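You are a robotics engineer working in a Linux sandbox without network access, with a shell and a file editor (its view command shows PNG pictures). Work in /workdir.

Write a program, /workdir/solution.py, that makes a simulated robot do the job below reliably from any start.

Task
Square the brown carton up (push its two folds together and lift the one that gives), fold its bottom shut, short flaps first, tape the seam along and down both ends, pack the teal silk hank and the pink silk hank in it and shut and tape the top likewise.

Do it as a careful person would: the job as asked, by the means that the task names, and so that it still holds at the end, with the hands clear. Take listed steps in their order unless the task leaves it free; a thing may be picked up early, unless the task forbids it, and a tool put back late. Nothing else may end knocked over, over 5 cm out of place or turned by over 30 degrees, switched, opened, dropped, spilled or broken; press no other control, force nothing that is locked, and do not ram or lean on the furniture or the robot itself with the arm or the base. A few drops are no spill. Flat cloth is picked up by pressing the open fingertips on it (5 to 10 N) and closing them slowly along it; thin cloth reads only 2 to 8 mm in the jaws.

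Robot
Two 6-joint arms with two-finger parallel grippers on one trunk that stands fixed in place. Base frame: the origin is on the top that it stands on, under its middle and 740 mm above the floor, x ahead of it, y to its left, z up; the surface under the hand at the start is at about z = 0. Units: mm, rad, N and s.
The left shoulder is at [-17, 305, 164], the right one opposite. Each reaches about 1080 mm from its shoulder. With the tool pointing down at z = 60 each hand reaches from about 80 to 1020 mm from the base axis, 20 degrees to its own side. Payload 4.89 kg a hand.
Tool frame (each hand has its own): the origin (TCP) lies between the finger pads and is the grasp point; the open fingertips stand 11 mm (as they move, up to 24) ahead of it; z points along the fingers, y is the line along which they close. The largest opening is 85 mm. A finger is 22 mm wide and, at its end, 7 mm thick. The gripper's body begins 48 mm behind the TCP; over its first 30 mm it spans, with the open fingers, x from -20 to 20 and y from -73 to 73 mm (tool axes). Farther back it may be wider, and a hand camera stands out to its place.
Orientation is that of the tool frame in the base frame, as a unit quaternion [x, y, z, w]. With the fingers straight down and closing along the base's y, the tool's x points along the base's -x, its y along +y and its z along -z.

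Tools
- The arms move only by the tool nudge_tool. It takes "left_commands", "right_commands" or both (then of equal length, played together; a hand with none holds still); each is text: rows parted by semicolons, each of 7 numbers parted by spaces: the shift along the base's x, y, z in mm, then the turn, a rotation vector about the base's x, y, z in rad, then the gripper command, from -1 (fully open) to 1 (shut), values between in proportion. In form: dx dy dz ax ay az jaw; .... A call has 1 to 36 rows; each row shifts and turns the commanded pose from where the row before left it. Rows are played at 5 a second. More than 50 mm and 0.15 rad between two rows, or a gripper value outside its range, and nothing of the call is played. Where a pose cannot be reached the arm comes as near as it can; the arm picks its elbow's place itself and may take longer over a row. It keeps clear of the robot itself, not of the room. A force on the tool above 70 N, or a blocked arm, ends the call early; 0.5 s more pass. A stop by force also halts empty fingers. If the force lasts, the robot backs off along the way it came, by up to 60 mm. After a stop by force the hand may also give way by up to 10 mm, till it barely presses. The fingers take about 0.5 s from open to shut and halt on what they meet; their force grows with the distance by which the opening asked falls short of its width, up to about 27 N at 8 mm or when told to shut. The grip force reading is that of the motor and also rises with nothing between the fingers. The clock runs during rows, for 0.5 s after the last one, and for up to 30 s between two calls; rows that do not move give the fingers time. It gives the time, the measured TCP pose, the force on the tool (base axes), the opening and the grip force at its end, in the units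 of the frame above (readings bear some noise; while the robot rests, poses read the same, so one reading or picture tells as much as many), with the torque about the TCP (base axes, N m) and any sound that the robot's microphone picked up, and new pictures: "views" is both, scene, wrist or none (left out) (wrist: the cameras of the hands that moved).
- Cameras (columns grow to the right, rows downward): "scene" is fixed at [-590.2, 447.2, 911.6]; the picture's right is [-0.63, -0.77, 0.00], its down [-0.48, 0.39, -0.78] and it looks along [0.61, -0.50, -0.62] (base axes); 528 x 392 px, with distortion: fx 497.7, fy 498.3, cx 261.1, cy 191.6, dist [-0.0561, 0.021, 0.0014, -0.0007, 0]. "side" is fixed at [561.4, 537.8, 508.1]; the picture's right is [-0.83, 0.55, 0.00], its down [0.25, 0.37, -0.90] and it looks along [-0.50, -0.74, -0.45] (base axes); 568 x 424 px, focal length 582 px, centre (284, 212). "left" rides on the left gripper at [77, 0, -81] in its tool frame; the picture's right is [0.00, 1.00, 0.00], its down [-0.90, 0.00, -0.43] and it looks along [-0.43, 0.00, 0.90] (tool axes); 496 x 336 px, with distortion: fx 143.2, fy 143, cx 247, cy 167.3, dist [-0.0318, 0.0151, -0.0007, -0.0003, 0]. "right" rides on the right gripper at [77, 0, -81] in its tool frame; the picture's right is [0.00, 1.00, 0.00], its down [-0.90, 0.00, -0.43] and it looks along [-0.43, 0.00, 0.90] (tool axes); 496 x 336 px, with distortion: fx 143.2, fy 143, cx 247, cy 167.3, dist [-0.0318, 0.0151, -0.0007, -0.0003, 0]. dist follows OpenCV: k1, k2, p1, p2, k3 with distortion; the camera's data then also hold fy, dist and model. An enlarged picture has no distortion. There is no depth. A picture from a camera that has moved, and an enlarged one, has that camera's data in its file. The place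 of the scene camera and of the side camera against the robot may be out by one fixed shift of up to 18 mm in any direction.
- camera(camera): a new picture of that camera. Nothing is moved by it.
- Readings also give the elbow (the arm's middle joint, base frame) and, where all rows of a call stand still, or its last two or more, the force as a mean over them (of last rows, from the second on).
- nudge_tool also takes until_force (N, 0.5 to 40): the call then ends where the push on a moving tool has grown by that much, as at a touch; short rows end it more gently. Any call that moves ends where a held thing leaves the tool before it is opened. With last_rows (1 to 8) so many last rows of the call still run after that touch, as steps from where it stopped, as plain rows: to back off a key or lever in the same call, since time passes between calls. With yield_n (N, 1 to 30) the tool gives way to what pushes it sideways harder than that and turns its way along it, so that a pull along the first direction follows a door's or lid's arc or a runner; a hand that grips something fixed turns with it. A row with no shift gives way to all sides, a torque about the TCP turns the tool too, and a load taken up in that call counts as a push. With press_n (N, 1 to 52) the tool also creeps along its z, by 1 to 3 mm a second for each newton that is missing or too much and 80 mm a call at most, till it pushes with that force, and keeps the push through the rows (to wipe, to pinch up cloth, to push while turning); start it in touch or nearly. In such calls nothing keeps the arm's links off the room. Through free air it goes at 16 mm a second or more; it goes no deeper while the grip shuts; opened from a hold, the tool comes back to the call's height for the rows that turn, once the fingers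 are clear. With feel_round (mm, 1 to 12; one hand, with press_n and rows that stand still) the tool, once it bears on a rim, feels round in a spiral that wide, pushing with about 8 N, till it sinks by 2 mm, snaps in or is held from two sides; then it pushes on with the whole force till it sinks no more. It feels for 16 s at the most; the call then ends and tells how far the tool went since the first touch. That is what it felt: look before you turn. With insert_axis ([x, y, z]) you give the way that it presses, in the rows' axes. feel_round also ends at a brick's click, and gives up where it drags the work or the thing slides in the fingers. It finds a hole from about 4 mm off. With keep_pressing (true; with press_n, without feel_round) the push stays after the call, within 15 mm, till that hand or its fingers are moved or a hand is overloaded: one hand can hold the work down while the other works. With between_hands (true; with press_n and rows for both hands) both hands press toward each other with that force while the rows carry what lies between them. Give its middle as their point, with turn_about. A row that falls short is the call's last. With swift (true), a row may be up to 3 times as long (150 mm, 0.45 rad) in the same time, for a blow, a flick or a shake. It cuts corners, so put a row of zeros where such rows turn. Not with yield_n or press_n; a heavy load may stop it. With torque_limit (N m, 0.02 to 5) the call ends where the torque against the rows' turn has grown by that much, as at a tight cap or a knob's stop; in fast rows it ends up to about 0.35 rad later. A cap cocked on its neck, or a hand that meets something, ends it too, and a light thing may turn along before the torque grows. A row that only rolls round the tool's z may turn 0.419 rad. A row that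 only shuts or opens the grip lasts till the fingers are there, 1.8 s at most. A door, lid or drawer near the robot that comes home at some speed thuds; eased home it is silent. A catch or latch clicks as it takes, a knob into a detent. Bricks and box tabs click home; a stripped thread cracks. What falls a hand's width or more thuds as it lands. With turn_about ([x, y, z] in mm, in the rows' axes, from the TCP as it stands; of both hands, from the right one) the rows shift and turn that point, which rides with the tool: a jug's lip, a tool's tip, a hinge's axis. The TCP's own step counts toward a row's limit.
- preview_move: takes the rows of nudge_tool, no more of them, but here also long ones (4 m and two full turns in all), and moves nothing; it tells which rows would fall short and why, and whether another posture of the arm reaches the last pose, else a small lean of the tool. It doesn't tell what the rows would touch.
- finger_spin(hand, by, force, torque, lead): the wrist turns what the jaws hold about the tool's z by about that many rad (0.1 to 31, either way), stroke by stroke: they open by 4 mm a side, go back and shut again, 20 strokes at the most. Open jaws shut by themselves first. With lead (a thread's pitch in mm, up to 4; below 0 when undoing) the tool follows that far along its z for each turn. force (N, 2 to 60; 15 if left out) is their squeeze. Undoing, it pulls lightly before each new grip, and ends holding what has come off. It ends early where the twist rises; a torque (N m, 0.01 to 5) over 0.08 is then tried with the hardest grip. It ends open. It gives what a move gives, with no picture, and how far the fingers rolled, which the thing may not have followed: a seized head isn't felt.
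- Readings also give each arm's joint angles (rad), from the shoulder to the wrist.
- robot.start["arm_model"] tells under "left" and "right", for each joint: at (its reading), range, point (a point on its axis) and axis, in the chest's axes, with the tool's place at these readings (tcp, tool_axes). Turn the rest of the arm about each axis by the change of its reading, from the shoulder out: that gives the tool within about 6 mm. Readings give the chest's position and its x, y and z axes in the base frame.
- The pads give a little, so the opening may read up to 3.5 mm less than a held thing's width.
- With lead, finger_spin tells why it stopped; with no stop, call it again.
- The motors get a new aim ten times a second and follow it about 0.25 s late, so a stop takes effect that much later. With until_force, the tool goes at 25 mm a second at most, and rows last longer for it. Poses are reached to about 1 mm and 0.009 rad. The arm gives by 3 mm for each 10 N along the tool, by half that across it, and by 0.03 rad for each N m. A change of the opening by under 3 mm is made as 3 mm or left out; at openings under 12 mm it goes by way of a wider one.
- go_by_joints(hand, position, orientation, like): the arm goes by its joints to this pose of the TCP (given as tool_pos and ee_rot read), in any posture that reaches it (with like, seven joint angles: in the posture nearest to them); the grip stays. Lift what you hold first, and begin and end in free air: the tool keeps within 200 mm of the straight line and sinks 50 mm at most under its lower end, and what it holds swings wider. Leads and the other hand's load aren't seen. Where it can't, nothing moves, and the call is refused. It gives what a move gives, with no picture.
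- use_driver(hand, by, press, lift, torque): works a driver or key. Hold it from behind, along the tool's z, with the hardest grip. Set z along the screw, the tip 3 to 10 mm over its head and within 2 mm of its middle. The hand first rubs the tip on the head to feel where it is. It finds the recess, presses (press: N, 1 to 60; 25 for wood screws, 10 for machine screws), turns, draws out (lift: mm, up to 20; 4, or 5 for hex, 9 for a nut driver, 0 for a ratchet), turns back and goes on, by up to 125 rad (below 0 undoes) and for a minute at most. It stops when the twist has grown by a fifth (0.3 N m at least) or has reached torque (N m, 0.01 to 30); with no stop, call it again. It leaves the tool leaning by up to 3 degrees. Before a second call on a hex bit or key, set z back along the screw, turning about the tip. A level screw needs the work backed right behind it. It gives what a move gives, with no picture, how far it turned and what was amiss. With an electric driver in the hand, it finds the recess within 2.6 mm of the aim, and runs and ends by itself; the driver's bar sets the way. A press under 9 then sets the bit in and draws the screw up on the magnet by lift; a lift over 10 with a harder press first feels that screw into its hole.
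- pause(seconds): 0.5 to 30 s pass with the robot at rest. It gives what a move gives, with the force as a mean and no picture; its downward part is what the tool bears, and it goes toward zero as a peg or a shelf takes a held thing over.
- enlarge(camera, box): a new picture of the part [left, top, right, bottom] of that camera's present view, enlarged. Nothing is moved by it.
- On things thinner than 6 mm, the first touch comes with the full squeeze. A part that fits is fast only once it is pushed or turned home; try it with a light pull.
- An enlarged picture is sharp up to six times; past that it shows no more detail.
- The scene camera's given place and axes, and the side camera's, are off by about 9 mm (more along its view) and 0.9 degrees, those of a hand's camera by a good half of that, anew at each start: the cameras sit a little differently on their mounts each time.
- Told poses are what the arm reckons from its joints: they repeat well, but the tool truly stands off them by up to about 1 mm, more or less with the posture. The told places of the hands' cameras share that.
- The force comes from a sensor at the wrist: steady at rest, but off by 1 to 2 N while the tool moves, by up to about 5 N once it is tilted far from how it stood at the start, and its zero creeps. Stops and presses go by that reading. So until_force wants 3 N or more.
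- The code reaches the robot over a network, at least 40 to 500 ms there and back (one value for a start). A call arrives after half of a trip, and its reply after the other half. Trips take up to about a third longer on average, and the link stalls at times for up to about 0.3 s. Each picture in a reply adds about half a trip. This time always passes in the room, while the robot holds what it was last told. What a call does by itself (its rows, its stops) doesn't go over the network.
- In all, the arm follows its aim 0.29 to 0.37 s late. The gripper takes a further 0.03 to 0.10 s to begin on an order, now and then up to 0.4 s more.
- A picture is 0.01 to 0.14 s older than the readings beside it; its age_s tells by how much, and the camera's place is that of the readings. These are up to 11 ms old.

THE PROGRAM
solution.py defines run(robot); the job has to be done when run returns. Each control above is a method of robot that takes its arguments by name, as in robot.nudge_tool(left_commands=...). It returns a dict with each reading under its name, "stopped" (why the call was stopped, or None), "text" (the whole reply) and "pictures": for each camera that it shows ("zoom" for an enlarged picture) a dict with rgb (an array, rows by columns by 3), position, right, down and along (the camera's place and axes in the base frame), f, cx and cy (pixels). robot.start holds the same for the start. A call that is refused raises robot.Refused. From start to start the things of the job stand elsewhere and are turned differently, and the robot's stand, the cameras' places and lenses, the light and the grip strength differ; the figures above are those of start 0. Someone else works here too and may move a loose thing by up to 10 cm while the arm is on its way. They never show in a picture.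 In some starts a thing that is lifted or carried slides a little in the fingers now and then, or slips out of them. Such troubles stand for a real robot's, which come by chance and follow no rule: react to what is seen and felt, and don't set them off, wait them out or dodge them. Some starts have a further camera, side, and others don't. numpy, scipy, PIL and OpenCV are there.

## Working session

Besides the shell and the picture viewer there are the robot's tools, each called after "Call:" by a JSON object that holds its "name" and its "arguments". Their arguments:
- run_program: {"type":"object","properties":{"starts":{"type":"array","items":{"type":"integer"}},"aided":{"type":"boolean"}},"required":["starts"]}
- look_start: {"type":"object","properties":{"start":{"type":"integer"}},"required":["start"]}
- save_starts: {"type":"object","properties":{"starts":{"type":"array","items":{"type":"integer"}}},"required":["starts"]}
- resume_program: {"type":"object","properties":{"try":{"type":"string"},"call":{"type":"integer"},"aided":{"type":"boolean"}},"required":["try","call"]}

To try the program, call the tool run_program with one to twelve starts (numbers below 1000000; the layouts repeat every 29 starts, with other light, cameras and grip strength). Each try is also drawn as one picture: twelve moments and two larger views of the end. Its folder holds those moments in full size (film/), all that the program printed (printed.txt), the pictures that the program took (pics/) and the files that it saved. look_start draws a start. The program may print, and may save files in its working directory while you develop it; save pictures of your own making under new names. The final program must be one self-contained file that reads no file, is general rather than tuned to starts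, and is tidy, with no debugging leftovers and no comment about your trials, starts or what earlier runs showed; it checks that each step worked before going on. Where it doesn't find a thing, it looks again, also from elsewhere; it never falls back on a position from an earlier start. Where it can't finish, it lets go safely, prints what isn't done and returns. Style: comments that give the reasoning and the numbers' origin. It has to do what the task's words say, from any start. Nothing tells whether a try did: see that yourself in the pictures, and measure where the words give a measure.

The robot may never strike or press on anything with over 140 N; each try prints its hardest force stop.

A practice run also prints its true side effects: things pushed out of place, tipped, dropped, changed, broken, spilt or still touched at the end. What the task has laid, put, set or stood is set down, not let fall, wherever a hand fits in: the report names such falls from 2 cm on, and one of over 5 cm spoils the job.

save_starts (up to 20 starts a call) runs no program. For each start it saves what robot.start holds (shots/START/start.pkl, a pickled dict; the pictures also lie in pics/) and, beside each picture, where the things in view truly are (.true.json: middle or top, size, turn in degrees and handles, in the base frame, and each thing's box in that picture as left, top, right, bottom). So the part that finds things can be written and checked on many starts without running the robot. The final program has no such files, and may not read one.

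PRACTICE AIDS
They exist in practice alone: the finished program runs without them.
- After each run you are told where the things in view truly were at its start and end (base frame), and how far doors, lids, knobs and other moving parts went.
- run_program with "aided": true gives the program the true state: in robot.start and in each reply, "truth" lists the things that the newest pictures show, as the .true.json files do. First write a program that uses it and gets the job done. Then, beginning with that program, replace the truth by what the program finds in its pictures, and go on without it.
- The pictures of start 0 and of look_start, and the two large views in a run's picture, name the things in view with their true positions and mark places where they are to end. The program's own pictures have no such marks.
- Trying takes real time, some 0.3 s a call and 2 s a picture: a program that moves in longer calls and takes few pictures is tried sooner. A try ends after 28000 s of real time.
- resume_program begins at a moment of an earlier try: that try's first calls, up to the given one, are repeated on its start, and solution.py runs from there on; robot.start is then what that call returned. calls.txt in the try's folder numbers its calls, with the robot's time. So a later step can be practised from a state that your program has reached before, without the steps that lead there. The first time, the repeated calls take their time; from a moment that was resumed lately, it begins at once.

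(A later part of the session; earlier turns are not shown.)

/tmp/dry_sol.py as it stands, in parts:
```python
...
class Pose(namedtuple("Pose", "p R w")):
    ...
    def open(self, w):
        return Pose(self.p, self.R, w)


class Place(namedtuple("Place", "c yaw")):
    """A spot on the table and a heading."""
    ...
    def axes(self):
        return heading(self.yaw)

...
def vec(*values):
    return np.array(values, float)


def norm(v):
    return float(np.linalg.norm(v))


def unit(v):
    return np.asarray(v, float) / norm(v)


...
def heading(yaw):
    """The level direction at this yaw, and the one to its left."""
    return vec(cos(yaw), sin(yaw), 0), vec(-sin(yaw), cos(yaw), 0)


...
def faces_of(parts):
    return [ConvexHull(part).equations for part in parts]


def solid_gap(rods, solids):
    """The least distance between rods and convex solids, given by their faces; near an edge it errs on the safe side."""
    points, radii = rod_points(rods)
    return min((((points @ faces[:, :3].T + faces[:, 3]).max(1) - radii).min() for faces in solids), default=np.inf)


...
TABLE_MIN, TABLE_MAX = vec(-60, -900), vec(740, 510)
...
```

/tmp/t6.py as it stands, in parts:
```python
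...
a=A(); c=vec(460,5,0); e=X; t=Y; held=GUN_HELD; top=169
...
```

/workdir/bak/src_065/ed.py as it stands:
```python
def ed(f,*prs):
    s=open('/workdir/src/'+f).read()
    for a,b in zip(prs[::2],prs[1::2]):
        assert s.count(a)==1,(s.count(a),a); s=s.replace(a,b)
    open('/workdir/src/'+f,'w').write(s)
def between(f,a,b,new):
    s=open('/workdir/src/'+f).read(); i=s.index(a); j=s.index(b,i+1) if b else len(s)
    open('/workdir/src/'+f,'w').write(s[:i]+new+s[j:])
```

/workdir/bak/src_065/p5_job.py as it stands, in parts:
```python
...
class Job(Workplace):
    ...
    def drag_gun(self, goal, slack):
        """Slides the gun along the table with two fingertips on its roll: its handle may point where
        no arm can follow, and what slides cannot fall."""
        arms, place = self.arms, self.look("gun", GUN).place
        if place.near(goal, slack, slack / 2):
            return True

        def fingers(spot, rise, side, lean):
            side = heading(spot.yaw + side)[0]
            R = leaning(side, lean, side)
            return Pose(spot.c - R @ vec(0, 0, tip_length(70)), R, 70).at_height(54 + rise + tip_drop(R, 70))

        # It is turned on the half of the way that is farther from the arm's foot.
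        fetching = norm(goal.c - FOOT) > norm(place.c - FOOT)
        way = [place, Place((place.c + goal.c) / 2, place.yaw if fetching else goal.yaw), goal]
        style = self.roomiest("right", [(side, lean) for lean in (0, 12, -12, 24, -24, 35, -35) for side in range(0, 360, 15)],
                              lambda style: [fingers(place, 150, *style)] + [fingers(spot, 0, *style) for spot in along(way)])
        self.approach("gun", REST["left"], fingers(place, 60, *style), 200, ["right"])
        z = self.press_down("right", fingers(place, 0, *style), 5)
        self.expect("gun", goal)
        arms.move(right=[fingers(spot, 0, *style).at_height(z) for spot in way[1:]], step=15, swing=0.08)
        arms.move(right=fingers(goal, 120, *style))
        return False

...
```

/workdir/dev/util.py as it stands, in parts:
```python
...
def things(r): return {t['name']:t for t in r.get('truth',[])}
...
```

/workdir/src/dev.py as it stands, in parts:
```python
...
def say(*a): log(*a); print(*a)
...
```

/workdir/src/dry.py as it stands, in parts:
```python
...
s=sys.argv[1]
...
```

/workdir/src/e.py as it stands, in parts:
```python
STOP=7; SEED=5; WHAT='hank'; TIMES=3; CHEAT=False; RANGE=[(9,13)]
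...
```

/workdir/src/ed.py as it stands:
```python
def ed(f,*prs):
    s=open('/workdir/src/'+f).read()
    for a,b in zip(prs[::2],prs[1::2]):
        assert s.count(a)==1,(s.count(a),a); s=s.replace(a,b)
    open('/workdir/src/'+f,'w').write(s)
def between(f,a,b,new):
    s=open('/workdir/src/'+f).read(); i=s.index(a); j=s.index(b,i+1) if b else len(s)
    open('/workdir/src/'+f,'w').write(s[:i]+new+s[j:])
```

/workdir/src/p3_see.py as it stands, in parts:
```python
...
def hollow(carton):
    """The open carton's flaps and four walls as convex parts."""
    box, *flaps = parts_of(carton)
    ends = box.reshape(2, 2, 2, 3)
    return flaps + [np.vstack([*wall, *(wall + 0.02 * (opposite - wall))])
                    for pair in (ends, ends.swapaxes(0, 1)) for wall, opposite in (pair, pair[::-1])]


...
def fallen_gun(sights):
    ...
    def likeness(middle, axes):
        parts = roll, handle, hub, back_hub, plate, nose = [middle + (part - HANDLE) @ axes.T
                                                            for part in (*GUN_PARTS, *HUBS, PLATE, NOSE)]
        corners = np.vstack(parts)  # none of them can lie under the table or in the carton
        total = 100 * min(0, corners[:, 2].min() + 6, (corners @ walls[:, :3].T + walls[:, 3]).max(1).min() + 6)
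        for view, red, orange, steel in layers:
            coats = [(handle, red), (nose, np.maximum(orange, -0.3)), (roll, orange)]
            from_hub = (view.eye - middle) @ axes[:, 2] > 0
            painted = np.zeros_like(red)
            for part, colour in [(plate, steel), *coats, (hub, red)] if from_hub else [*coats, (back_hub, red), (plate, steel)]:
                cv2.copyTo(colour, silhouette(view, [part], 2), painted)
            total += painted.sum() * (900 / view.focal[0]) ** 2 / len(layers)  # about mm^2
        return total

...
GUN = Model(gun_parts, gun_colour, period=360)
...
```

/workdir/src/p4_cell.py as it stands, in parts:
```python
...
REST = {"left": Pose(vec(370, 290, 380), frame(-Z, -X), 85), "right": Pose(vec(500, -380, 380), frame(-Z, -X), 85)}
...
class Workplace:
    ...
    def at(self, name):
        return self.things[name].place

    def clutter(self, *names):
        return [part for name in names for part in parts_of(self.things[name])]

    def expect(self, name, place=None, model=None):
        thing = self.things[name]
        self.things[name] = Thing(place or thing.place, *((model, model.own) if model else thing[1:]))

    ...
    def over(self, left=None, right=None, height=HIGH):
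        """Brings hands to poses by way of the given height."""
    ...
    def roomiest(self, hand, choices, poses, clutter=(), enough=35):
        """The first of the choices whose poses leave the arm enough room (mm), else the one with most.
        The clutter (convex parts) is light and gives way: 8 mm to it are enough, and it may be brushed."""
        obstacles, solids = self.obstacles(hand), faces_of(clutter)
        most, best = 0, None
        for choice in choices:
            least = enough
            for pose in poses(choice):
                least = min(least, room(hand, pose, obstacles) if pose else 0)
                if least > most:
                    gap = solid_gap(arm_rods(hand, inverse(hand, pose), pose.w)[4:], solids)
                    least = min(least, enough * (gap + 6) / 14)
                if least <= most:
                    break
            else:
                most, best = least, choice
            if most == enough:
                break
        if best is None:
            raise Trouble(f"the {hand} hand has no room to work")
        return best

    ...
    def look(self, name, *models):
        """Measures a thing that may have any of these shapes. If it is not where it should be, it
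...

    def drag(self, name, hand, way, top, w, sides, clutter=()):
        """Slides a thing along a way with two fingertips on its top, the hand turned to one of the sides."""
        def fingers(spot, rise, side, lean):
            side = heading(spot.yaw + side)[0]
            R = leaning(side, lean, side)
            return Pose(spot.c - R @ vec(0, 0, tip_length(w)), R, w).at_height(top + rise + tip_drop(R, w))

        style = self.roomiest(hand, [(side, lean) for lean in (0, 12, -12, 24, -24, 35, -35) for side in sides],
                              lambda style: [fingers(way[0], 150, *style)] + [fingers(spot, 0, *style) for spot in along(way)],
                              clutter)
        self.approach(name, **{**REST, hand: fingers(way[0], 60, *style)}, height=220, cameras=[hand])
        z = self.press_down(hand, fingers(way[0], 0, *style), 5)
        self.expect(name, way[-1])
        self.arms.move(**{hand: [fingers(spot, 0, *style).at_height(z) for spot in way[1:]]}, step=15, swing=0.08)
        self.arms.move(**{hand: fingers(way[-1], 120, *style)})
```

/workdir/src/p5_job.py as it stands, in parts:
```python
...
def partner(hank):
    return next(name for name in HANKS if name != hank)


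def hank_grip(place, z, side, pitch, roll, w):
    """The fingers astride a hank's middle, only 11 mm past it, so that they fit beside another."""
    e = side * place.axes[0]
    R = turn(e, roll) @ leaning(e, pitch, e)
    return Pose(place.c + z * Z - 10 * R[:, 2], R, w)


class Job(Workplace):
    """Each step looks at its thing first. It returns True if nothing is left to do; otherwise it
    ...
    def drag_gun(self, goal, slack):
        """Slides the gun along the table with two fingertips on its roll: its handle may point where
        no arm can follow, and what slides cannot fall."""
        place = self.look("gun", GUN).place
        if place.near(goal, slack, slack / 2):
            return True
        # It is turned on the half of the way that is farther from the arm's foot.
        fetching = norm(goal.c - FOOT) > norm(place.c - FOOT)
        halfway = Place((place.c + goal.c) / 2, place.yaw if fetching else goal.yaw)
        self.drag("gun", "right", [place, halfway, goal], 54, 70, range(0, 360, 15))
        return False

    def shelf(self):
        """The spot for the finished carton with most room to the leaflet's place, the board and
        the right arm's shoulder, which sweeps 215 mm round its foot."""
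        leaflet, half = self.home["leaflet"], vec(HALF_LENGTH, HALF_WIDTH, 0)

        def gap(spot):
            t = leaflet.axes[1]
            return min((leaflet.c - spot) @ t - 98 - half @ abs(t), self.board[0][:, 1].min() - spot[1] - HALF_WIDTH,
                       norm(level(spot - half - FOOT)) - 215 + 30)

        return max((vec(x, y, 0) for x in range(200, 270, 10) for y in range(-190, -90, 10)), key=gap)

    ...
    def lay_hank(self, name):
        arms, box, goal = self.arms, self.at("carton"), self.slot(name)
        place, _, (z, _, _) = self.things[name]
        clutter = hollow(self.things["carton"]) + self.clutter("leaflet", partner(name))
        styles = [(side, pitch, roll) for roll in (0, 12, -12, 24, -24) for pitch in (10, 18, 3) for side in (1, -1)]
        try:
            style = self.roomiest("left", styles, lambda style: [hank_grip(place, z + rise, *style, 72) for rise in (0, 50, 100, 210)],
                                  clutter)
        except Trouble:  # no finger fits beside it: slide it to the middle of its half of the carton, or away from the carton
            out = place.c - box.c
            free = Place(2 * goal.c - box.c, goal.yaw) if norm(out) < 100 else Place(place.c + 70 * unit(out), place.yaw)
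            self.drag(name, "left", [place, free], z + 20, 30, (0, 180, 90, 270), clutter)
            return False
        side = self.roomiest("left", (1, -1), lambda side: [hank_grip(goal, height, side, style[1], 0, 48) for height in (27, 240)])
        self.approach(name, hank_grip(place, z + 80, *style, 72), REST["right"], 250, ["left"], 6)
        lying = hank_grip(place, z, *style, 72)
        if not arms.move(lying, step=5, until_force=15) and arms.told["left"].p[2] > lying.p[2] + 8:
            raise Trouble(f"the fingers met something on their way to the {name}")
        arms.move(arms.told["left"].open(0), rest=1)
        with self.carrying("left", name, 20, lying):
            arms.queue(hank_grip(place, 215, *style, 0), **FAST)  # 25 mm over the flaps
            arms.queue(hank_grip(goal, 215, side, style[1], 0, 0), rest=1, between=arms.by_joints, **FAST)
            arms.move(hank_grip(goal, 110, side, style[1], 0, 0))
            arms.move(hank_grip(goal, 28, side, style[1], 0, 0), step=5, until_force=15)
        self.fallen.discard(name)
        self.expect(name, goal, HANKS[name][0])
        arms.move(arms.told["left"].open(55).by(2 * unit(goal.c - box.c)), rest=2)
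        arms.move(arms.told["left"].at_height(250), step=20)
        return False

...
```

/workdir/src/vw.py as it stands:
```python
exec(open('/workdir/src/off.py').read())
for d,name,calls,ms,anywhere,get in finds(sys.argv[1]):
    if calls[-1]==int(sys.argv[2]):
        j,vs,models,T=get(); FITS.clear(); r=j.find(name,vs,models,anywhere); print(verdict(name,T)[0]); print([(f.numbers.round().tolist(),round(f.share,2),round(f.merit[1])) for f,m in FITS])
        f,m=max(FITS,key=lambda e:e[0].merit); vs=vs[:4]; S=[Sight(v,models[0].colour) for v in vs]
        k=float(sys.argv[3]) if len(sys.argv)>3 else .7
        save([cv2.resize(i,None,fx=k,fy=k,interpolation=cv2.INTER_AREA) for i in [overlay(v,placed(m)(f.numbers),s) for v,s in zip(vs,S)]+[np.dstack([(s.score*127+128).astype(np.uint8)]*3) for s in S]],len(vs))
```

```bash
cd /workdir/src; ./show | grep -v -e thud -e '^--'
```

```text
== runs/070_start4
6#232
   lay#252 t [-225.  161.] -63 [29.1  1.7  3.4]
  DROP at [530.   6. 199.]
   lay#283 t [-3.  1.] -89 [24.2  0.6  2.9]
  DROP at [389.   7. 199.]
   lay#314 t [ 5. -1.] -91 [27.5  0.6  3.1]
  DROP at [489.   7. 120.]
   lay#345 t [-26.   1.] -90 [25.5 -0.4 -1. ]
   lay#364 t [12.  0.] -92 [26.2 -2.   3. ]
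   lay#383 p [-303.  121.] -63 [28.6  1.1  3.4]
  DROP at [430.   6. 120.]
   lay#413 p [-26.  -2.] -90 [32.5  1.   2.8]
   DRAG
  TROUBLE#413 Trouble('the left hand has no room to work') [('pack', 1674), ('lay_hank', 1695), ('drag', 1183)]
   lay#437 p [-27.  -2.] -90 [32.5  0.7  2.7]
   DRAG
  TROUBLE#437 Trouble('the left hand has no room to work') [('pack', 1674), ('lay_hank', 1695), ('drag', 1183)]
   lay#461 p [-27.  -1.] -90 [32.6  0.3  2.7]
   DRAG
  TROUBLE#461 Trouble('the left hand has no room to work') [('pack', 1674), ('lay_hank', 1695), ('drag', 1183)]
   lay#485 p [-27.  -1.] -90 [31.8  0.3  2.7]
   DRAG
  TROUBLE#485 Trouble('the left hand has no room to work') [('pack', 1674), ('lay_hank', 1695), ('drag', 1183)]
Could not pack the hanks: the left hand has no room to work. Not done: pack the hanks, fold the top shut, tape the top
Not done: put the leaflet back, as the unfinished carton is in its way.
END 488 887s btf=-27 Ftf=-28
09:09:29
```

```bash
cd /workdir/src; python3 - <<'E'
from ed import *
between('p5_job.py','''        clutter = hollow(self.things["carton"])''','''        side = self.roomiest("left", (1, -1)''','''        clutter, out = hollow(self.things["carton"]) + self.clutter("leaflet"), place.c - box.c
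        w = 72 if norm(place.c - self.at(partner(name)).c) > 75 and norm(out) > 100 else 60  # or just wider than it
        styles = [(side, pitch, roll) for roll in (0, 12, -12, 24, -24) for pitch in (10, 18, 3) for side in (1, -1)]
        try:
            style = self.roomiest("left", styles, lambda style: [hank_grip(place, z + rise, *style, w) for rise in (0, 50, 100, 210)],
                                  clutter)
        except Trouble:  # it lies too near a wall for a finger to fit between
            free = goal if norm(out) < 100 else Place(place.c + 70 * unit(out), place.yaw)
            self.drag(name, "left", [place, free], z + 20, 30, sorted(range(0, 360, 15), key=lambda side: side % 90), clutter)
            return False
''')
ed('p5_job.py','hank_grip(place, z + 80, *style, 72)','hank_grip(place, z + 80, *style, w)','lying = hank_grip(place, z, *style, 72)','lying = hank_grip(place, z, *style, w)')
E
cat > hp.py <<'E'
def _pack(s):
    rng=np.random.default_rng(0); n=0; name='pink hank'; sol=faces_of(hollow(s.things['carton'])[4:]); res=[]
    L=[(543,5,90),(377,5,90),(530,5,90),(390,5,90),(460,53,0),(460,-43,0),(460,25,0),(500,-43,0),(460,111,0),(460,-101,0),(319,5,90),(601,5,90)]
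    while len(L)<100:
        x,y,yaw=(rng.uniform(370,550),rng.uniform(-50,60),rng.uniform(-90,90)) if len(L)%2 else (rng.uniform(130,560),rng.uniform(-200,290),rng.uniform(-90,90))
        P=np.array([[*(vec(x,y,27)-40*heading(yaw)[0]),*(vec(x,y,27)+40*heading(yaw)[0]),26]])
        if solid_gap(P,sol)>0 and (x<470 or y<60): L.append((x,y,yaw))
    for x,y,yaw in L:
        s.expect(name,Place(vec(x,y,0),yaw)); s.over(**REST); OUT.clear()
        try: s.lay_hank(name)
        except Trouble as e: OUT.append('FAIL %s'%e)
        if OUT: _pr(vec(x-460,y-5,yaw).round(),' '.join(OUT).replace("'",'').replace('  ',''))
    return True
OUT=[]; _pr=print
def print(*a):
    OUT.append(' '.join(map(str,a)))
    if a[0]=='EXC': _pr(*a)
_d0=Job.drag
def _d(s,*a): print('DRAG'); _d0(s,*a)
Job.drag=_d; Job.pack=_pack; STOP=7
E
cp hp.py e.py; ./mk;  python3 dry.py 2 2>&1 | grep -v '^ *$' | cut -c1-140 | head -40
```

```text
[83.  0. 90.] DRAG
[-83.   0.  90.] DRAG
[ 0. 48.  0.] DRAG
[  0. -48.   0.] DRAG
[ 40. -48.   0.] DRAG
[  0. 106.   0.] DRAG
[   0. -106.    0.] DRAG
```

```bash
cd /workdir/src; (echo "STOP=7; SEED=5; WHAT='hank'; TIMES=0; CHEAT=False; RANGE=[(9,13)]"; cat drop.py; cat <<'E'
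_pk=Job.pack; TODO=[('teal hank',90),('pink hank',0),('pink hank',-90)]
def _pk2(s):
    if not _pk(s): return False
    if not TODO: return True
    n,o=TODO.pop(0); b=s.at('carton'); p=s.at(n); s.fallen.add(n); say('TEST',n,o)
    if o: s.drag(n,'left',[p,Place(b.c+o*b.axes[0],p.yaw)],47,30,sorted(range(0,360,15),key=lambda a:a%90),hollow(s.things['carton']))
Job.pack=_pk2
E
) > e.py; ./mk 061_start4 232
```

```text
(no output)
```

Call:
{"name": "resume_program", "arguments": {"try": "061_start4", "call": 232, "aided": true}}

```text
start 4: the program ran to its end; ended at 843 s after 220 calls; force stops 0; side effects: none; picture: runs/071_start4/film.png
truly, at the start (base frame, mm): brown carton middle [168.0, -131.0, 2.0], turned -111.0 degrees; teal silk hank middle [232.0, 165.0, 27.0], turned -63.0 degrees; brown carton inside top [131.0, -117.0, 79.0], turned -111.0 degrees; pink silk hank middle [156.0, 126.0, 27.0], turned -63.0 degrees; carton leaflet middle [503.0, -190.0, 133.0], turned -106.0 degrees; blue towel middle [290.0, 366.0, 26.0], its own corners [[234.0, 280.0, 9.0], [267.0, 335.0, 1.0], [325.0, 450.0, 1.0], [230.0, 330.0, 14.0]], 16% lying open; brown carton back top flap middle [192.0, -301.0, 11.0], turned to 0.0 degrees (shut 90.0, open 0.0); brown carton front top flap middle [246.0, -161.0, 2.0], turned to 0.0 degrees (shut 90.0, open 0.0); brown carton left top flap middle [255.0, -127.0, 8.0], turned to 0.0 degrees (shut 90.0, open 0.0)
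truly, at the end (base frame, mm): brown carton middle [465.0, -73.0, 47.0], turned -180.0 degrees; teal silk hank middle [496.0, 3.0, 28.0], turned 91.0 degrees; brown carton inside top [465.0, 4.0, 8.0], turned -180.0 degrees; pink silk hank middle [434.0, 3.0, 28.0], turned 90.0 degrees; brown carton back top flap middle [463.0, 98.0, 127.0], turned to -27.2 degrees (shut 90.0, open 0.0); red tape gun middle [497.0, -421.0, 29.0], turned -70.0 degrees; blue towel middle [290.0, 369.0, 22.0], its own corners [[233.0, 279.0, 9.0], [267.0, 335.0, 1.0], [324.0, 448.0, 1.0], [227.0, 344.0, 1.0]], 18% lying open; brown carton right top flap middle [352.0, 4.0, 127.0], turned to 0.0 degrees (shut 90.0, open 0.0); brown carton front top flap middle [465.0, -90.0, 127.0], turned to -27.6 degrees (shut 90.0, open 0.0); carton leaflet middle [623.0, 326.0, 133.0], turned -90.0 degrees; brown carton back wall middle [463.0, 81.0, 48.0], turned to 90.5 degrees (shut 90.0, open 0.0); brown carton left top flap middle [576.0, 4.0, 127.0], turned to 0.3 degrees (shut 90.0, open 0.0); brown carton right wall middle [352.0, 4.0, 47.0], turned to 89.5 degrees (shut 90.0, open 0.0); order board middle [194.0, 145.0, 3.0], turned -153.0 degrees
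truly, parts that move: brown carton back top flap turns from 90 (shut) to 0 (open) degrees: 0 at the start, -30.7 to 0 on the way, -27.2 at the end; brown carton front top flap turns from 90 (shut) to 0 (open) degrees: 0 at the start, -33.6 to 0 on the way, -27.6 at the end; brown carton left top flap turns from 90 (shut) to 0 (open) degrees: 0 at the start, 0 to 0.3 on the way, 0.3 at the end; brown carton right top flap turns from 90 (shut) to 0 (open) degrees: 0 at the start, 0 to 0 on the way, 0 at the end; brown carton right wall turns from 90 (shut) to 0 (open) degrees: 89.5 at the start, 89.5 to 89.5 on the way, 89.5 at the end; brown carton back wall turns from 90 (shut) to 0 (open) degrees: 90.5 at the start, 90.5 to 90.5 on the way, 90.5 at the end; brown carton left wall turns from 90 (shut) to 0 (open) degrees: 89.5 at the start, 89.5 to 89.5 on the way, 89.5 at the end; brown carton right bottom flap turns from 90 (shut) to 0 (open) degrees: 89.9 at the start, 89.7 to 89.9 on the way, 89.7 at the end
```

```bash
cd /workdir/src; ./show | grep -v -e thud -e '^--'
```

```text
== runs/071_start4
6:_pk2#232
   lay#252 t [-225.  161.] -63 [29.2  1.6  3.4]
   lay#271 p [-303.  121.] -63 [28.4  1.3  3.4]
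TEST teal hank 90
   DRAG
   lay#332 t [30.  1.] -90 [31.3 -0.1  3.1]
TEST pink hank 0
   lay#372 p [-31.  -1.] -90 [32.5  0.8  3. ]
TEST pink hank -90
   DRAG
   lay#432 p [-30.   2.] -90 [32.6 -0.5  2.9]
END 451 843s btf=-27 Ftf=-28
09:16:35
```

```bash
cd /workdir/src; sed -n '/TEST teal/,/lay#332/p' ../runs/071_start4/log.txt | grep -E 'look|drag|near|centre' | cut -c1-150 | head -20;  sed -n '/TEST teal/,/lay#332/p' ../runs/071_start4/log.txt | sed -n 3,12p | cut -c1-130
```

```text
#290 569.6 attempt:1820/drag:1186 l[-0.6  0.3  0.8] w30 r[-0.1 -0.4  0.2] w84 
#291 571.1 attempt:1820/drag:1186 l[-0.6  0.2  0.6] w30 r[-0.1 -0.3  0.2] w84 
  near#292  teal hank [492, 6, -93, 32, -4, 4] err[-2.0, 1.1, -3.3] s0.80/0.51 d2.2 
#293 572.6 attempt:1820/drag:1187 l[-0.8 -0.4  0.3] w30 
#294 574.7 attempt:1820/drag:1187 l[-0.5  0.1  1.4] w30 row 8 (left hand): the force on the tool changed by as much as w
#295 575.8 attempt:1820/drag:1187 l[-0.1  0.7 11.4] w30 
#296 577.3 attempt:1820/drag:1189 l[-7.1 -0.2 13.2] w30 
#297 579.1 attempt:1820/drag:1190 l[-0.7 -0.2 -0.4] w30 
  look#300  TOP.open [511, 2, 0, 90, -28, -28, -1, 0] err[0.7, -0.6, -0.1] s0.98/0.97 d0.4 btf=-27 Ftf=-28
#301 587.4 ttempt:1820/pack:1666/centre_carton:1459 l[-0.2 -0.5  2.3] w70 r[0.7 1.  0.3] w72 
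#302 588.7 ttempt:1820/pack:1666/centre_carton:1459 l[-0.2 -2.   1.9] w70 r[ 1.   1.1 -0.3] w72 
  near#304  TOP.open [513, 4, 0, 89, -29, -30, -3, 0] err[2.7, 1.3, 0.4] s0.99/0.94 d0.6 btf=-27 Ftf=-28
#305 590.9 ttempt:1820/pack:1666/centre_carton:1460 l[ 0.6 -0.9  1.9] w70 r[0.8 1.1 0.5] w72 
#306 593.6 ttempt:1820/pack:1666/centre_carton:1461 l[-2.   9.6  2.4] w70 r[ 1.1 -8.7 -0.9] w72 
#307 597.5 ttempt:1820/pack:1666/centre_carton:1463 l[ 0.3 11.   1.6] w70 r[  0.1 -10.2   0.4] w72 
#308 598.6 ttempt:1820/pack:1666/centre_carton:1464 l[0.2 0.  3.1] w70 r[ 1.   1.8 -0.2] w70 row 4 (right hand): LEFTed 
#309 599.7 ttempt:1820/pack:1666/centre_carton:1464 l[ 0.4 -0.9  3.1] w70 r[ 1.   1.7 -0.5] w70 
#310 601.9 ttempt:1820/pack:1666/centre_carton:1465 l[ 0.  -0.3  1.1] w70 r[ 0.6  0.9 -1. ] w70 
  look#313  TOP.open [459, 5, 1, 90, -28, -28, 1, 0] err[-0.2, -0.2, 0.5] s0.97/0.95 d0.4 btf=-27 Ftf=-28
  look#321  teal hank [490, 6, -89, 38, -1, 1] err[-0.1, -0.5, -0.0] s0.83/0.81 d1.8 
#290 569.6 attempt:1820/drag:1186 l[-0.6  0.3  0.8] w30 r[-0.1 -0.4  0.2] w84 
#291 571.1 attempt:1820/drag:1186 l[-0.6  0.2  0.6] w30 r[-0.1 -0.3  0.2] w84 
  near#292  teal hank [492, 6, -93, 32, -4, 4] err[-2.0, 1.1, -3.3] s0.80/0.51 d2.2 
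#293 572.6 attempt:1820/drag:1187 l[-0.8 -0.4  0.3] w30 
#294 574.7 attempt:1820/drag:1187 l[-0.5  0.1  1.4] w30 row 8 (left hand): the force on the tool changed by as much as w
#295 575.8 attempt:1820/drag:1187 l[-0.1  0.7 11.4] w30 
#296 577.3 attempt:1820/drag:1189 l[-7.1 -0.2 13.2] w30 
#297 579.1 attempt:1820/drag:1190 l[-0.7 -0.2 -0.4] w30 
#298 582.3 attempt:1820/pack:1665 l[-0.4  0.   0.1] w85 r[ 1.   1.3 -0.7] w84 
  look#300  TOP.open [511, 2, 0, 90, -28, -28, -1, 0] err[0.7, -0.6, -0.1] s0.98/0.97 d0.4 btf=-27 Ftf=-28
```

```bash
cd /workdir/src; python3 - <<'E'
from ed import *
ed('p5_job.py','sorted(range(0, 360, 15), key=lambda side: side % 90), clutter)','(90, 270, 75, 105, 255, 285), clutter)',
'# it lies too near a wall for a finger to fit between','# it lies too near a wall for a finger to fit between, so it is rolled away')
ed('e.py','sorted(range(0,360,15),key=lambda a:a%90)','(90,270,75,105,255,285)',"[('teal hank',90),('pink hank',0),('pink hank',-90)]","[('teal hank',95),('pink hank',-95)]")
E
./mk 071_start4 $(ls ../runs/071_start4/state_2[6-8]* | tail -1 | grep -o '2[0-9][0-9]'); ls ../runs/071_start4/state_2[6-8]*
```

```text
../runs/071_start4/state_261.txt
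../runs/071_start4/state_280.txt
```

Call:
{"name": "resume_program", "arguments": {"try": "071_start4", "call": 280, "aided": true}}

```text
start 4: the program ran to its end; ended at 786 s after 134 calls; force stops 0; side effects: none; picture: runs/072_start4/film.png
truly, at the start (base frame, mm): brown carton middle [168.0, -131.0, 2.0], turned -111.0 degrees; teal silk hank middle [232.0, 165.0, 27.0], turned -63.0 degrees; brown carton inside top [131.0, -117.0, 79.0], turned -111.0 degrees; pink silk hank middle [156.0, 126.0, 27.0], turned -63.0 degrees; carton leaflet middle [503.0, -190.0, 133.0], turned -106.0 degrees; blue towel middle [290.0, 366.0, 26.0], its own corners [[234.0, 280.0, 9.0], [267.0, 335.0, 1.0], [325.0, 450.0, 1.0], [230.0, 330.0, 14.0]], 16% lying open; brown carton back top flap middle [192.0, -301.0, 11.0], turned to 0.0 degrees (shut 90.0, open 0.0); brown carton front top flap middle [246.0, -161.0, 2.0], turned to 0.0 degrees (shut 90.0, open 0.0); brown carton left top flap middle [255.0, -127.0, 8.0], turned to 0.0 degrees (shut 90.0, open 0.0)
truly, at the end (base frame, mm): brown carton middle [466.0, -72.0, 47.0], turned -180.0 degrees; teal silk hank middle [497.0, 4.0, 28.0], turned 91.0 degrees; brown carton inside top [466.0, 4.0, 8.0], turned -180.0 degrees; pink silk hank middle [434.0, 3.0, 28.0], turned 90.0 degrees; brown carton back top flap middle [465.0, 98.0, 127.0], turned to -26.6 degrees (shut 90.0, open 0.0); red tape gun middle [497.0, -421.0, 29.0], turned -70.0 degrees; blue towel middle [290.0, 369.0, 22.0], its own corners [[233.0, 279.0, 9.0], [267.0, 335.0, 1.0], [324.0, 448.0, 1.0], [227.0, 344.0, 1.0]], 18% lying open; brown carton right top flap middle [354.0, 4.0, 127.0], turned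 to 0.0 degrees (shut 90.0, open 0.0); brown carton front top flap middle [466.0, -89.0, 127.0], turned to -26.2 degrees (shut 90.0, open 0.0); carton leaflet middle [623.0, 326.0, 133.0], turned -90.0 degrees; brown carton back wall middle [465.0, 81.0, 48.0], turned to 90.5 degrees (shut 90.0, open 0.0); brown carton left top flap middle [577.0, 5.0, 127.0], turned to 0.3 degrees (shut 90.0, open 0.0); brown carton right wall middle [354.0, 4.0, 47.0], turned to 89.5 degrees (shut 90.0, open 0.0); order board middle [194.0, 146.0, 3.0], turned -153.0 degrees
truly, parts that move: brown carton back top flap turns from 90 (shut) to 0 (open) degrees: 0 at the start, -30.7 to 0 on the way, -26.6 at the end; brown carton front top flap turns from 90 (shut) to 0 (open) degrees: 0 at the start, -33.6 to 0 on the way, -26.2 at the end; brown carton left top flap turns from 90 (shut) to 0 (open) degrees: 0 at the start, 0 to 0.3 on the way, 0.3 at the end; brown carton right top flap turns from 90 (shut) to 0 (open) degrees: 0 at the start, 0 to 0 on the way, 0 at the end; brown carton right wall turns from 90 (shut) to 0 (open) degrees: 89.5 at the start, 89.5 to 89.5 on the way, 89.5 at the end; brown carton back wall turns from 90 (shut) to 0 (open) degrees: 90.5 at the start, 90.5 to 90.5 on the way, 90.5 at the end; brown carton left wall turns from 90 (shut) to 0 (open) degrees: 89.5 at the start, 89.5 to 89.5 on the way, 89.5 at the end; brown carton right bottom flap turns from 90 (shut) to 0 (open) degrees: 89.9 at the start, 89.7 to 89.9 on the way, 89.7 at the end
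```

```bash
cd /workdir/src; ./show | grep -v -e thud -e '^--'; grep -E 'drag:1189|look.*TOP' ../runs/072*/log.txt | cut -c1-100
```

```text
== runs/072_start4
6:_pk2#280
TEST teal hank 95
   DRAG
   lay#333 t [31.  1.] -90 [31.1  0.1  3.2]
TEST pink hank -95
   DRAG
   lay#394 p [-30.   1.] -90 [32.9 -0.5  2.9]
END 413 786s btf=-27 Ftf=-26
09:21:33
  look#283  TOP.open [464, 4, 0, 91, -28, -29, 0, 1] err[0.4, 0.3, -0.2] s0.98/0.97 d0.3 btf=-27 Ftf
#296 576.7 attempt:1820/drag:1189 l[-8.  -0.7 16.4] w31 
  look#300  TOP.open [517, 3, 0, 90, -28, -28, -1, -1] err[0.6, -0.3, -0.0] s0.98/0.97 d0.4 btf=-27 
  look#314  TOP.open [459, 5, 0, 91, -28, -27, 1, 0] err[-1.1, 0.2, 0.3] s0.97/0.95 d0.4 btf=-27 Ftf
  look#345  TOP.open [455, 6, 0, 91, -27, -26, 0, 1] err[1.1, -0.3, 0.3] s0.98/0.97 d0.4 btf=-27 Ftf
#358 690.0 attempt:1820/drag:1189 l[ 6.4  0.2 15.7] w29 
  look#362  TOP.open [402, 5, 0, 90, -28, -26, 0, 0] err[0.0, -0.1, 0.2] s0.98/0.98 d0.4 btf=-27 Ftf
  look#375  TOP.open [460, 5, 0, 90, -28, -27, 1, 0] err[-0.5, -0.3, 0.5] s0.98/0.95 d0.4 btf=-27 Ft
  look#406  TOP.open [465, 5, 0, 91, -27, -27, 0, 0] err[0.1, 0.6, 0.1] s0.98/0.97 d0.3 btf=-27 Ftf=
```

```bash
cd /workdir/src; python3 - <<'E'
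from ed import *
between('p5_job.py','''        styles = [(side, pitch, roll) for roll''','''        side = self.roomiest("left", (1, -1)''','''        styles = [(side, pitch, roll) for roll in (0, 12, -12, 24, -24, 35, -35) for pitch in (10, 18, 3) for side in (1, -1)]
        style = self.roomiest("left", styles, lambda style: [hank_grip(place, z + rise, *style, w) for rise in (0, 50, 100, 210)],
                              hollow(self.things["carton"]) + self.clutter("leaflet"))
''')
ed('p5_job.py','''        clutter, out = hollow(self.things["carton"]) + self.clutter("leaflet"), place.c - box.c
        w = 72 if norm(place.c - self.at(partner(name)).c) > 75 and norm(out) > 100 else 60  # or just wider than it
''','''        hemmed_in = norm(place.c - self.at(partner(name)).c) < 75 or norm(place.c - box.c) < 100
        w = 60 if hemmed_in else 72
''','lying.p[2] + 8:','lying.p[2] + 15:')
old=open('/workdir/bak/src_065/p5_job.py').read()
a=old.index('        arms, place = self.arms, self.look("gun", GUN).place'); b=old.index('    def shelf(self):')
between('p5_job.py','        place = self.look("gun", GUN).place','    def shelf(self):',old[a:b])
between('p4_cell.py','\n    def drag(self',None,'')
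ed('p4_cell.py','least = min(least, enough * (gap + 6) / 14)','least = min(least, enough - 8 + gap)')
E
cp hp.py e.py; ./mk;  python3 dry.py 2 2>&1 | grep -v '^ *$' | cut -c1-140 | head;  (echo "STOP=5; SEED=4; WHAT='gun'; TIMES=8; CHEAT=False; RANGE=[(60,110),(60,72),(28,70),(6,28)]"; cat drop.py) > e.py; ./mk 061_start2 164
```

```text
Traceback (most recent call last):
  File "/workdir/src/dry.py", line 5, in <module>
    G=runpy.run_path(os.environ.get('SOL','/workdir/solution.py'))
  File "/workdir/solution.py", line 2011, in <module>
    _d0=Job.drag
        ^^^^^^^^
AttributeError: type object 'Job' has no attribute 'drag'
```

Call:
{"name": "resume_program", "arguments": {"try": "061_start2", "call": 164, "aided": true}}

```text
start 2: the program ran to its end; ended at 936 s after 268 calls; force stops 0; side effects: none; picture: runs/073_start2/film.png
truly, at the start (base frame, mm): brown carton middle [163.0, -174.0, 2.0], turned -84.0 degrees; teal silk hank middle [243.0, 109.0, 27.0], turned -79.0 degrees; brown carton inside top [124.0, -178.0, 79.0], turned -84.0 degrees; pink silk hank middle [159.0, 92.0, 27.0], turned -79.0 degrees; carton leaflet middle [494.0, -242.0, 133.0], turned -99.0 degrees; red tape gun middle [183.0, -546.0, 29.0], turned -2.0 degrees; brown carton back top flap middle [262.0, -314.0, 11.0], turned to 0.0 degrees (shut 90.0, open 0.0); brown carton back wall middle [179.0, -323.0, 11.0], turned to 178.0 degrees (shut 90.0, open 0.0)
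truly, at the end (base frame, mm): brown carton middle [452.0, -74.0, 122.0], turned 1.0 degrees; teal silk hank middle [243.0, 109.0, 27.0], turned -79.0 degrees; brown carton inside top [451.0, 3.0, 161.0], turned 1.0 degrees; pink silk hank middle [159.0, 92.0, 27.0], turned -79.0 degrees; brown carton back bottom flap middle [453.0, 42.0, 167.0], turned to 90.4 degrees (shut 90.0, open 0.0); brown carton back wall middle [452.0, 80.0, 122.0], turned to 91.4 degrees (shut 90.0, open 0.0); brown carton left bottom flap middle [379.0, 0.0, 161.0], turned to 92.8 degrees (shut 90.0, open 0.0); blue towel middle [290.0, 366.0, 26.0], its own corners [[234.0, 280.0, 9.0], [267.0, 335.0, 1.0], [325.0, 450.0, 1.0], [230.0, 330.0, 14.0]], 16% lying open; carton leaflet middle [606.0, 335.0, 133.0], turned -94.0 degrees; brown carton left wall middle [340.0, 0.0, 122.0], turned to 88.6 degrees (shut 90.0, open 0.0); brown carton right bottom flap middle [526.0, 6.0, 162.0], turned to 92.4 degrees (shut 90.0, open 0.0); brown carton front bottom flap middle [451.0, -36.0, 167.0], turned to 90.5 degrees (shut 90.0, open 0.0); brown carton back top flap middle [452.0, 79.0, 38.0], turned to 0.6 degrees (shut 90.0, open 0.0); brown carton right wall middle [564.0, 6.0, 122.0], turned to 88.6 degrees (shut 90.0, open 0.0); brown carton left top flap middle [341.0, 0.0, 42.0], turned to 0.3 degrees (shut 90.0, open 0.0)
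truly, parts that move: brown carton back top flap turns from 90 (shut) to 0 (open) degrees: 0 at the start, 0 to 1.2 on the way, 0.6 at the end; brown carton back wall turns from 90 (shut) to 0 (open) degrees: 178 at the start, 91 to 178 on the way, 91.4 at the end; brown carton back bottom flap turns from 90 (shut) to 0 (open) degrees: 46.2 at the start, 46.2 to 90.5 on the way, 90.4 at the end; brown carton left bottom flap turns from 90 (shut) to 0 (open) degrees: 87.4 at the start, 87.4 to 93.6 on the way, 92.8 at the end; brown carton left wall turns from 90 (shut) to 0 (open) degrees: 89 at the start, 88.6 to 89 on the way, 88.6 at the end; brown carton right bottom flap turns from 90 (shut) to 0 (open) degrees: 88.3 at the start, 88.3 to 92.6 on the way, 92.4 at the end; brown carton front bottom flap turns from 90 (shut) to 0 (open) degrees: 46.1 at the start, 46.1 to 90.5 on the way, 90.5 at the end; brown carton left top flap turns from 90 (shut) to 0 (open) degrees: 0.3 at the start, 0.3 to 0.3 on the way, 0.3 at the end
```

```bash
cd /workdir/src; ./show | grep -v -e thud -e 'look.*FALLEN'
```

```text
== runs/073_start2
4#164
-- 1 row 68 # 171
  TROUBLE#178 Dropped('the right hand lost what it held') [('seal', 1572), ('tape', 1617)]
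   true [ 574. -206.  -24.   29.   -0.   -0.]
   style 386.7659984026447 (0, 0, 0, 0, 1) (-70, 0, 0)
-- 2 row 67 # 228
  DROP at [215.  -6. 318.]
   true [432. -17.  10. 218. -31. -90.]
   style 355.95166348776115 (-1, 60, 0, 38, 1) (-70, 0, 30)
-- 3 row 25 # 294
  DROP at [571.   5. 381.]
  TROUBLE#335 Trouble('the gun is nowhere to be seen') [('seal', 1568), ('pick_gun_up', 1730)]
  TROUBLE#366 Trouble('the gun is nowhere to be seen') [('seal', 1568), ('pick_gun_up', 1730)]
  TROUBLE#397 Trouble('the gun is nowhere to be seen') [('seal', 1568), ('pick_gun_up', 1730)]
  TROUBLE#428 Trouble('the gun is nowhere to be seen') [('seal', 1568), ('pick_gun_up', 1730)]
Could not tape the bottom: the gun is nowhere to be seen. Not done: tape the bottom, turn the carton over, pack the hanks, fold the top shut, tape the top
Not done: put the leaflet back, as the unfinished carton is in its way.
END 431 936s lbf=93 rbf=92
09:30:23
```

```bash
cd /workdir/src; grep -E 'look#(317|335)' ../runs/073*/log.txt; python3 vw.py 073_start2 317
```

```text
  look#317 NONE FALLEN_GUN [823, 99, 3, 35, 13, -167] err[133.0, -18.0, 113.4, 3.2, 12.9, -167.0] s0.17/0.14 d4.7 
  look#335 NONE FALLEN_GUN [769, 62, -6, 43, 23, -154] err[78.9, -55.1, 104.3, 11.3, 23.0, -154.0] s0.20/0.12 d2.8 
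FALLEN_GUN [823, 99, 3, 35, 13, -167] err[133.0, -18.0, 113.4, 3.2, 12.9, -167.0] s0.17/0.14 d4.7 
[([823.0, 99.0, 3.0, 35.0, 13.0, -167.0], np.float64(0.17), 50)]
```

View /tmp/m.png

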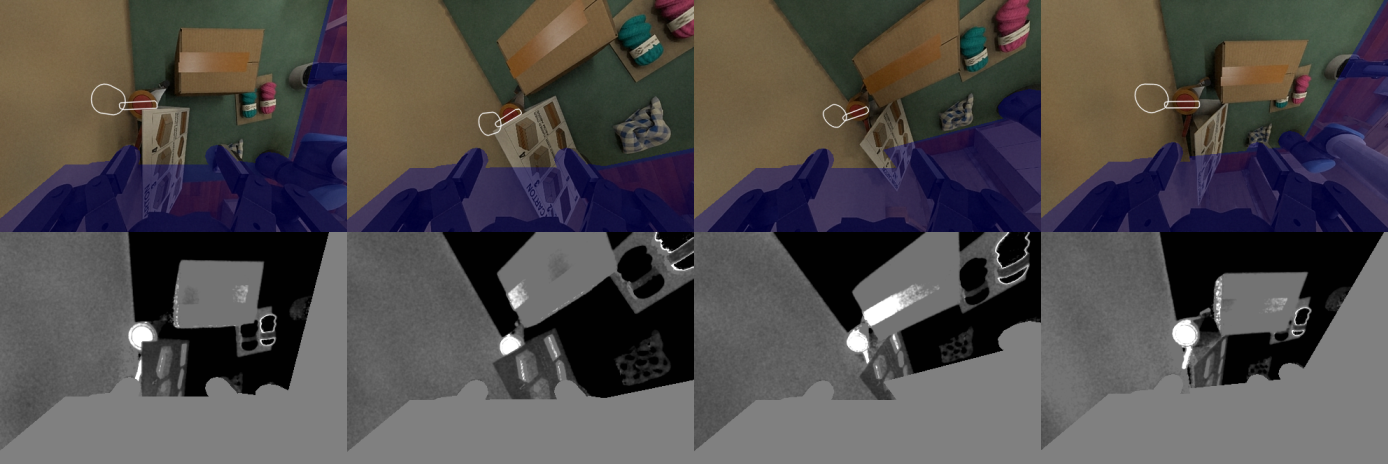

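```bash
cd /workdir/src; python3 - <<'E'
from ed import *
ed('p3_see.py','''        corners = np.vstack(parts)  # none of them can lie under the table or in the carton
        total = 100 * min(0, corners[:, 2].min() + 6, (corners @ walls[:, :3].T + walls[:, 3]).max(1).min() + 6)
''','''        corners = np.vstack(parts)  # none of them can lie under the table, behind the wall or in the carton
        total = 100 * min(0, 6 + min(corners[:, 2].min(), TABLE_MAX[0] - corners[:, 0].max(),
                                     (corners @ walls[:, :3].T + walls[:, 3]).max(1).min()))
''')
ed('hp.py','''_d0=Job.drag
def _d(s,*a): print('DRAG'); _d0(s,*a)
Job.drag=_d; ''','')
E
python3 vw.py 073_start2 317 | head -1; echo > e.py; ./mk; ./dr 3
```

```text
FALLEN_GUN [560, 143, -178, 20, 0, 180] err[-129.4, 26.1, -67.6, -11.8, -0.3, 179.7] s0.18/0.15 d5.3 
0:survey#1
1:slide_leaflet#19
2:open_carton#35
    !! ['wrapped', 'open_carton', 'square'] {'rightself': (7, array([ 438., -147.,  138.]))}
    !! ['wrapped', 'open_carton', 'square'] {'rightself': (7, array([ 435., -136.,  129.]))}
    !! ['wrapped', 'open_carton', 'square'] {'rightself': (7, array([ 433., -133.,  127.]))}
3:fold_flaps#109
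4:seal#129
5:turn_over#175
6:pack#209
7:fold_flaps#255
8:seal#279
9:drag_gun#312
10:slide_carton_aside#329
11:slide_leaflet#346
END 363 677s 
dry done
```

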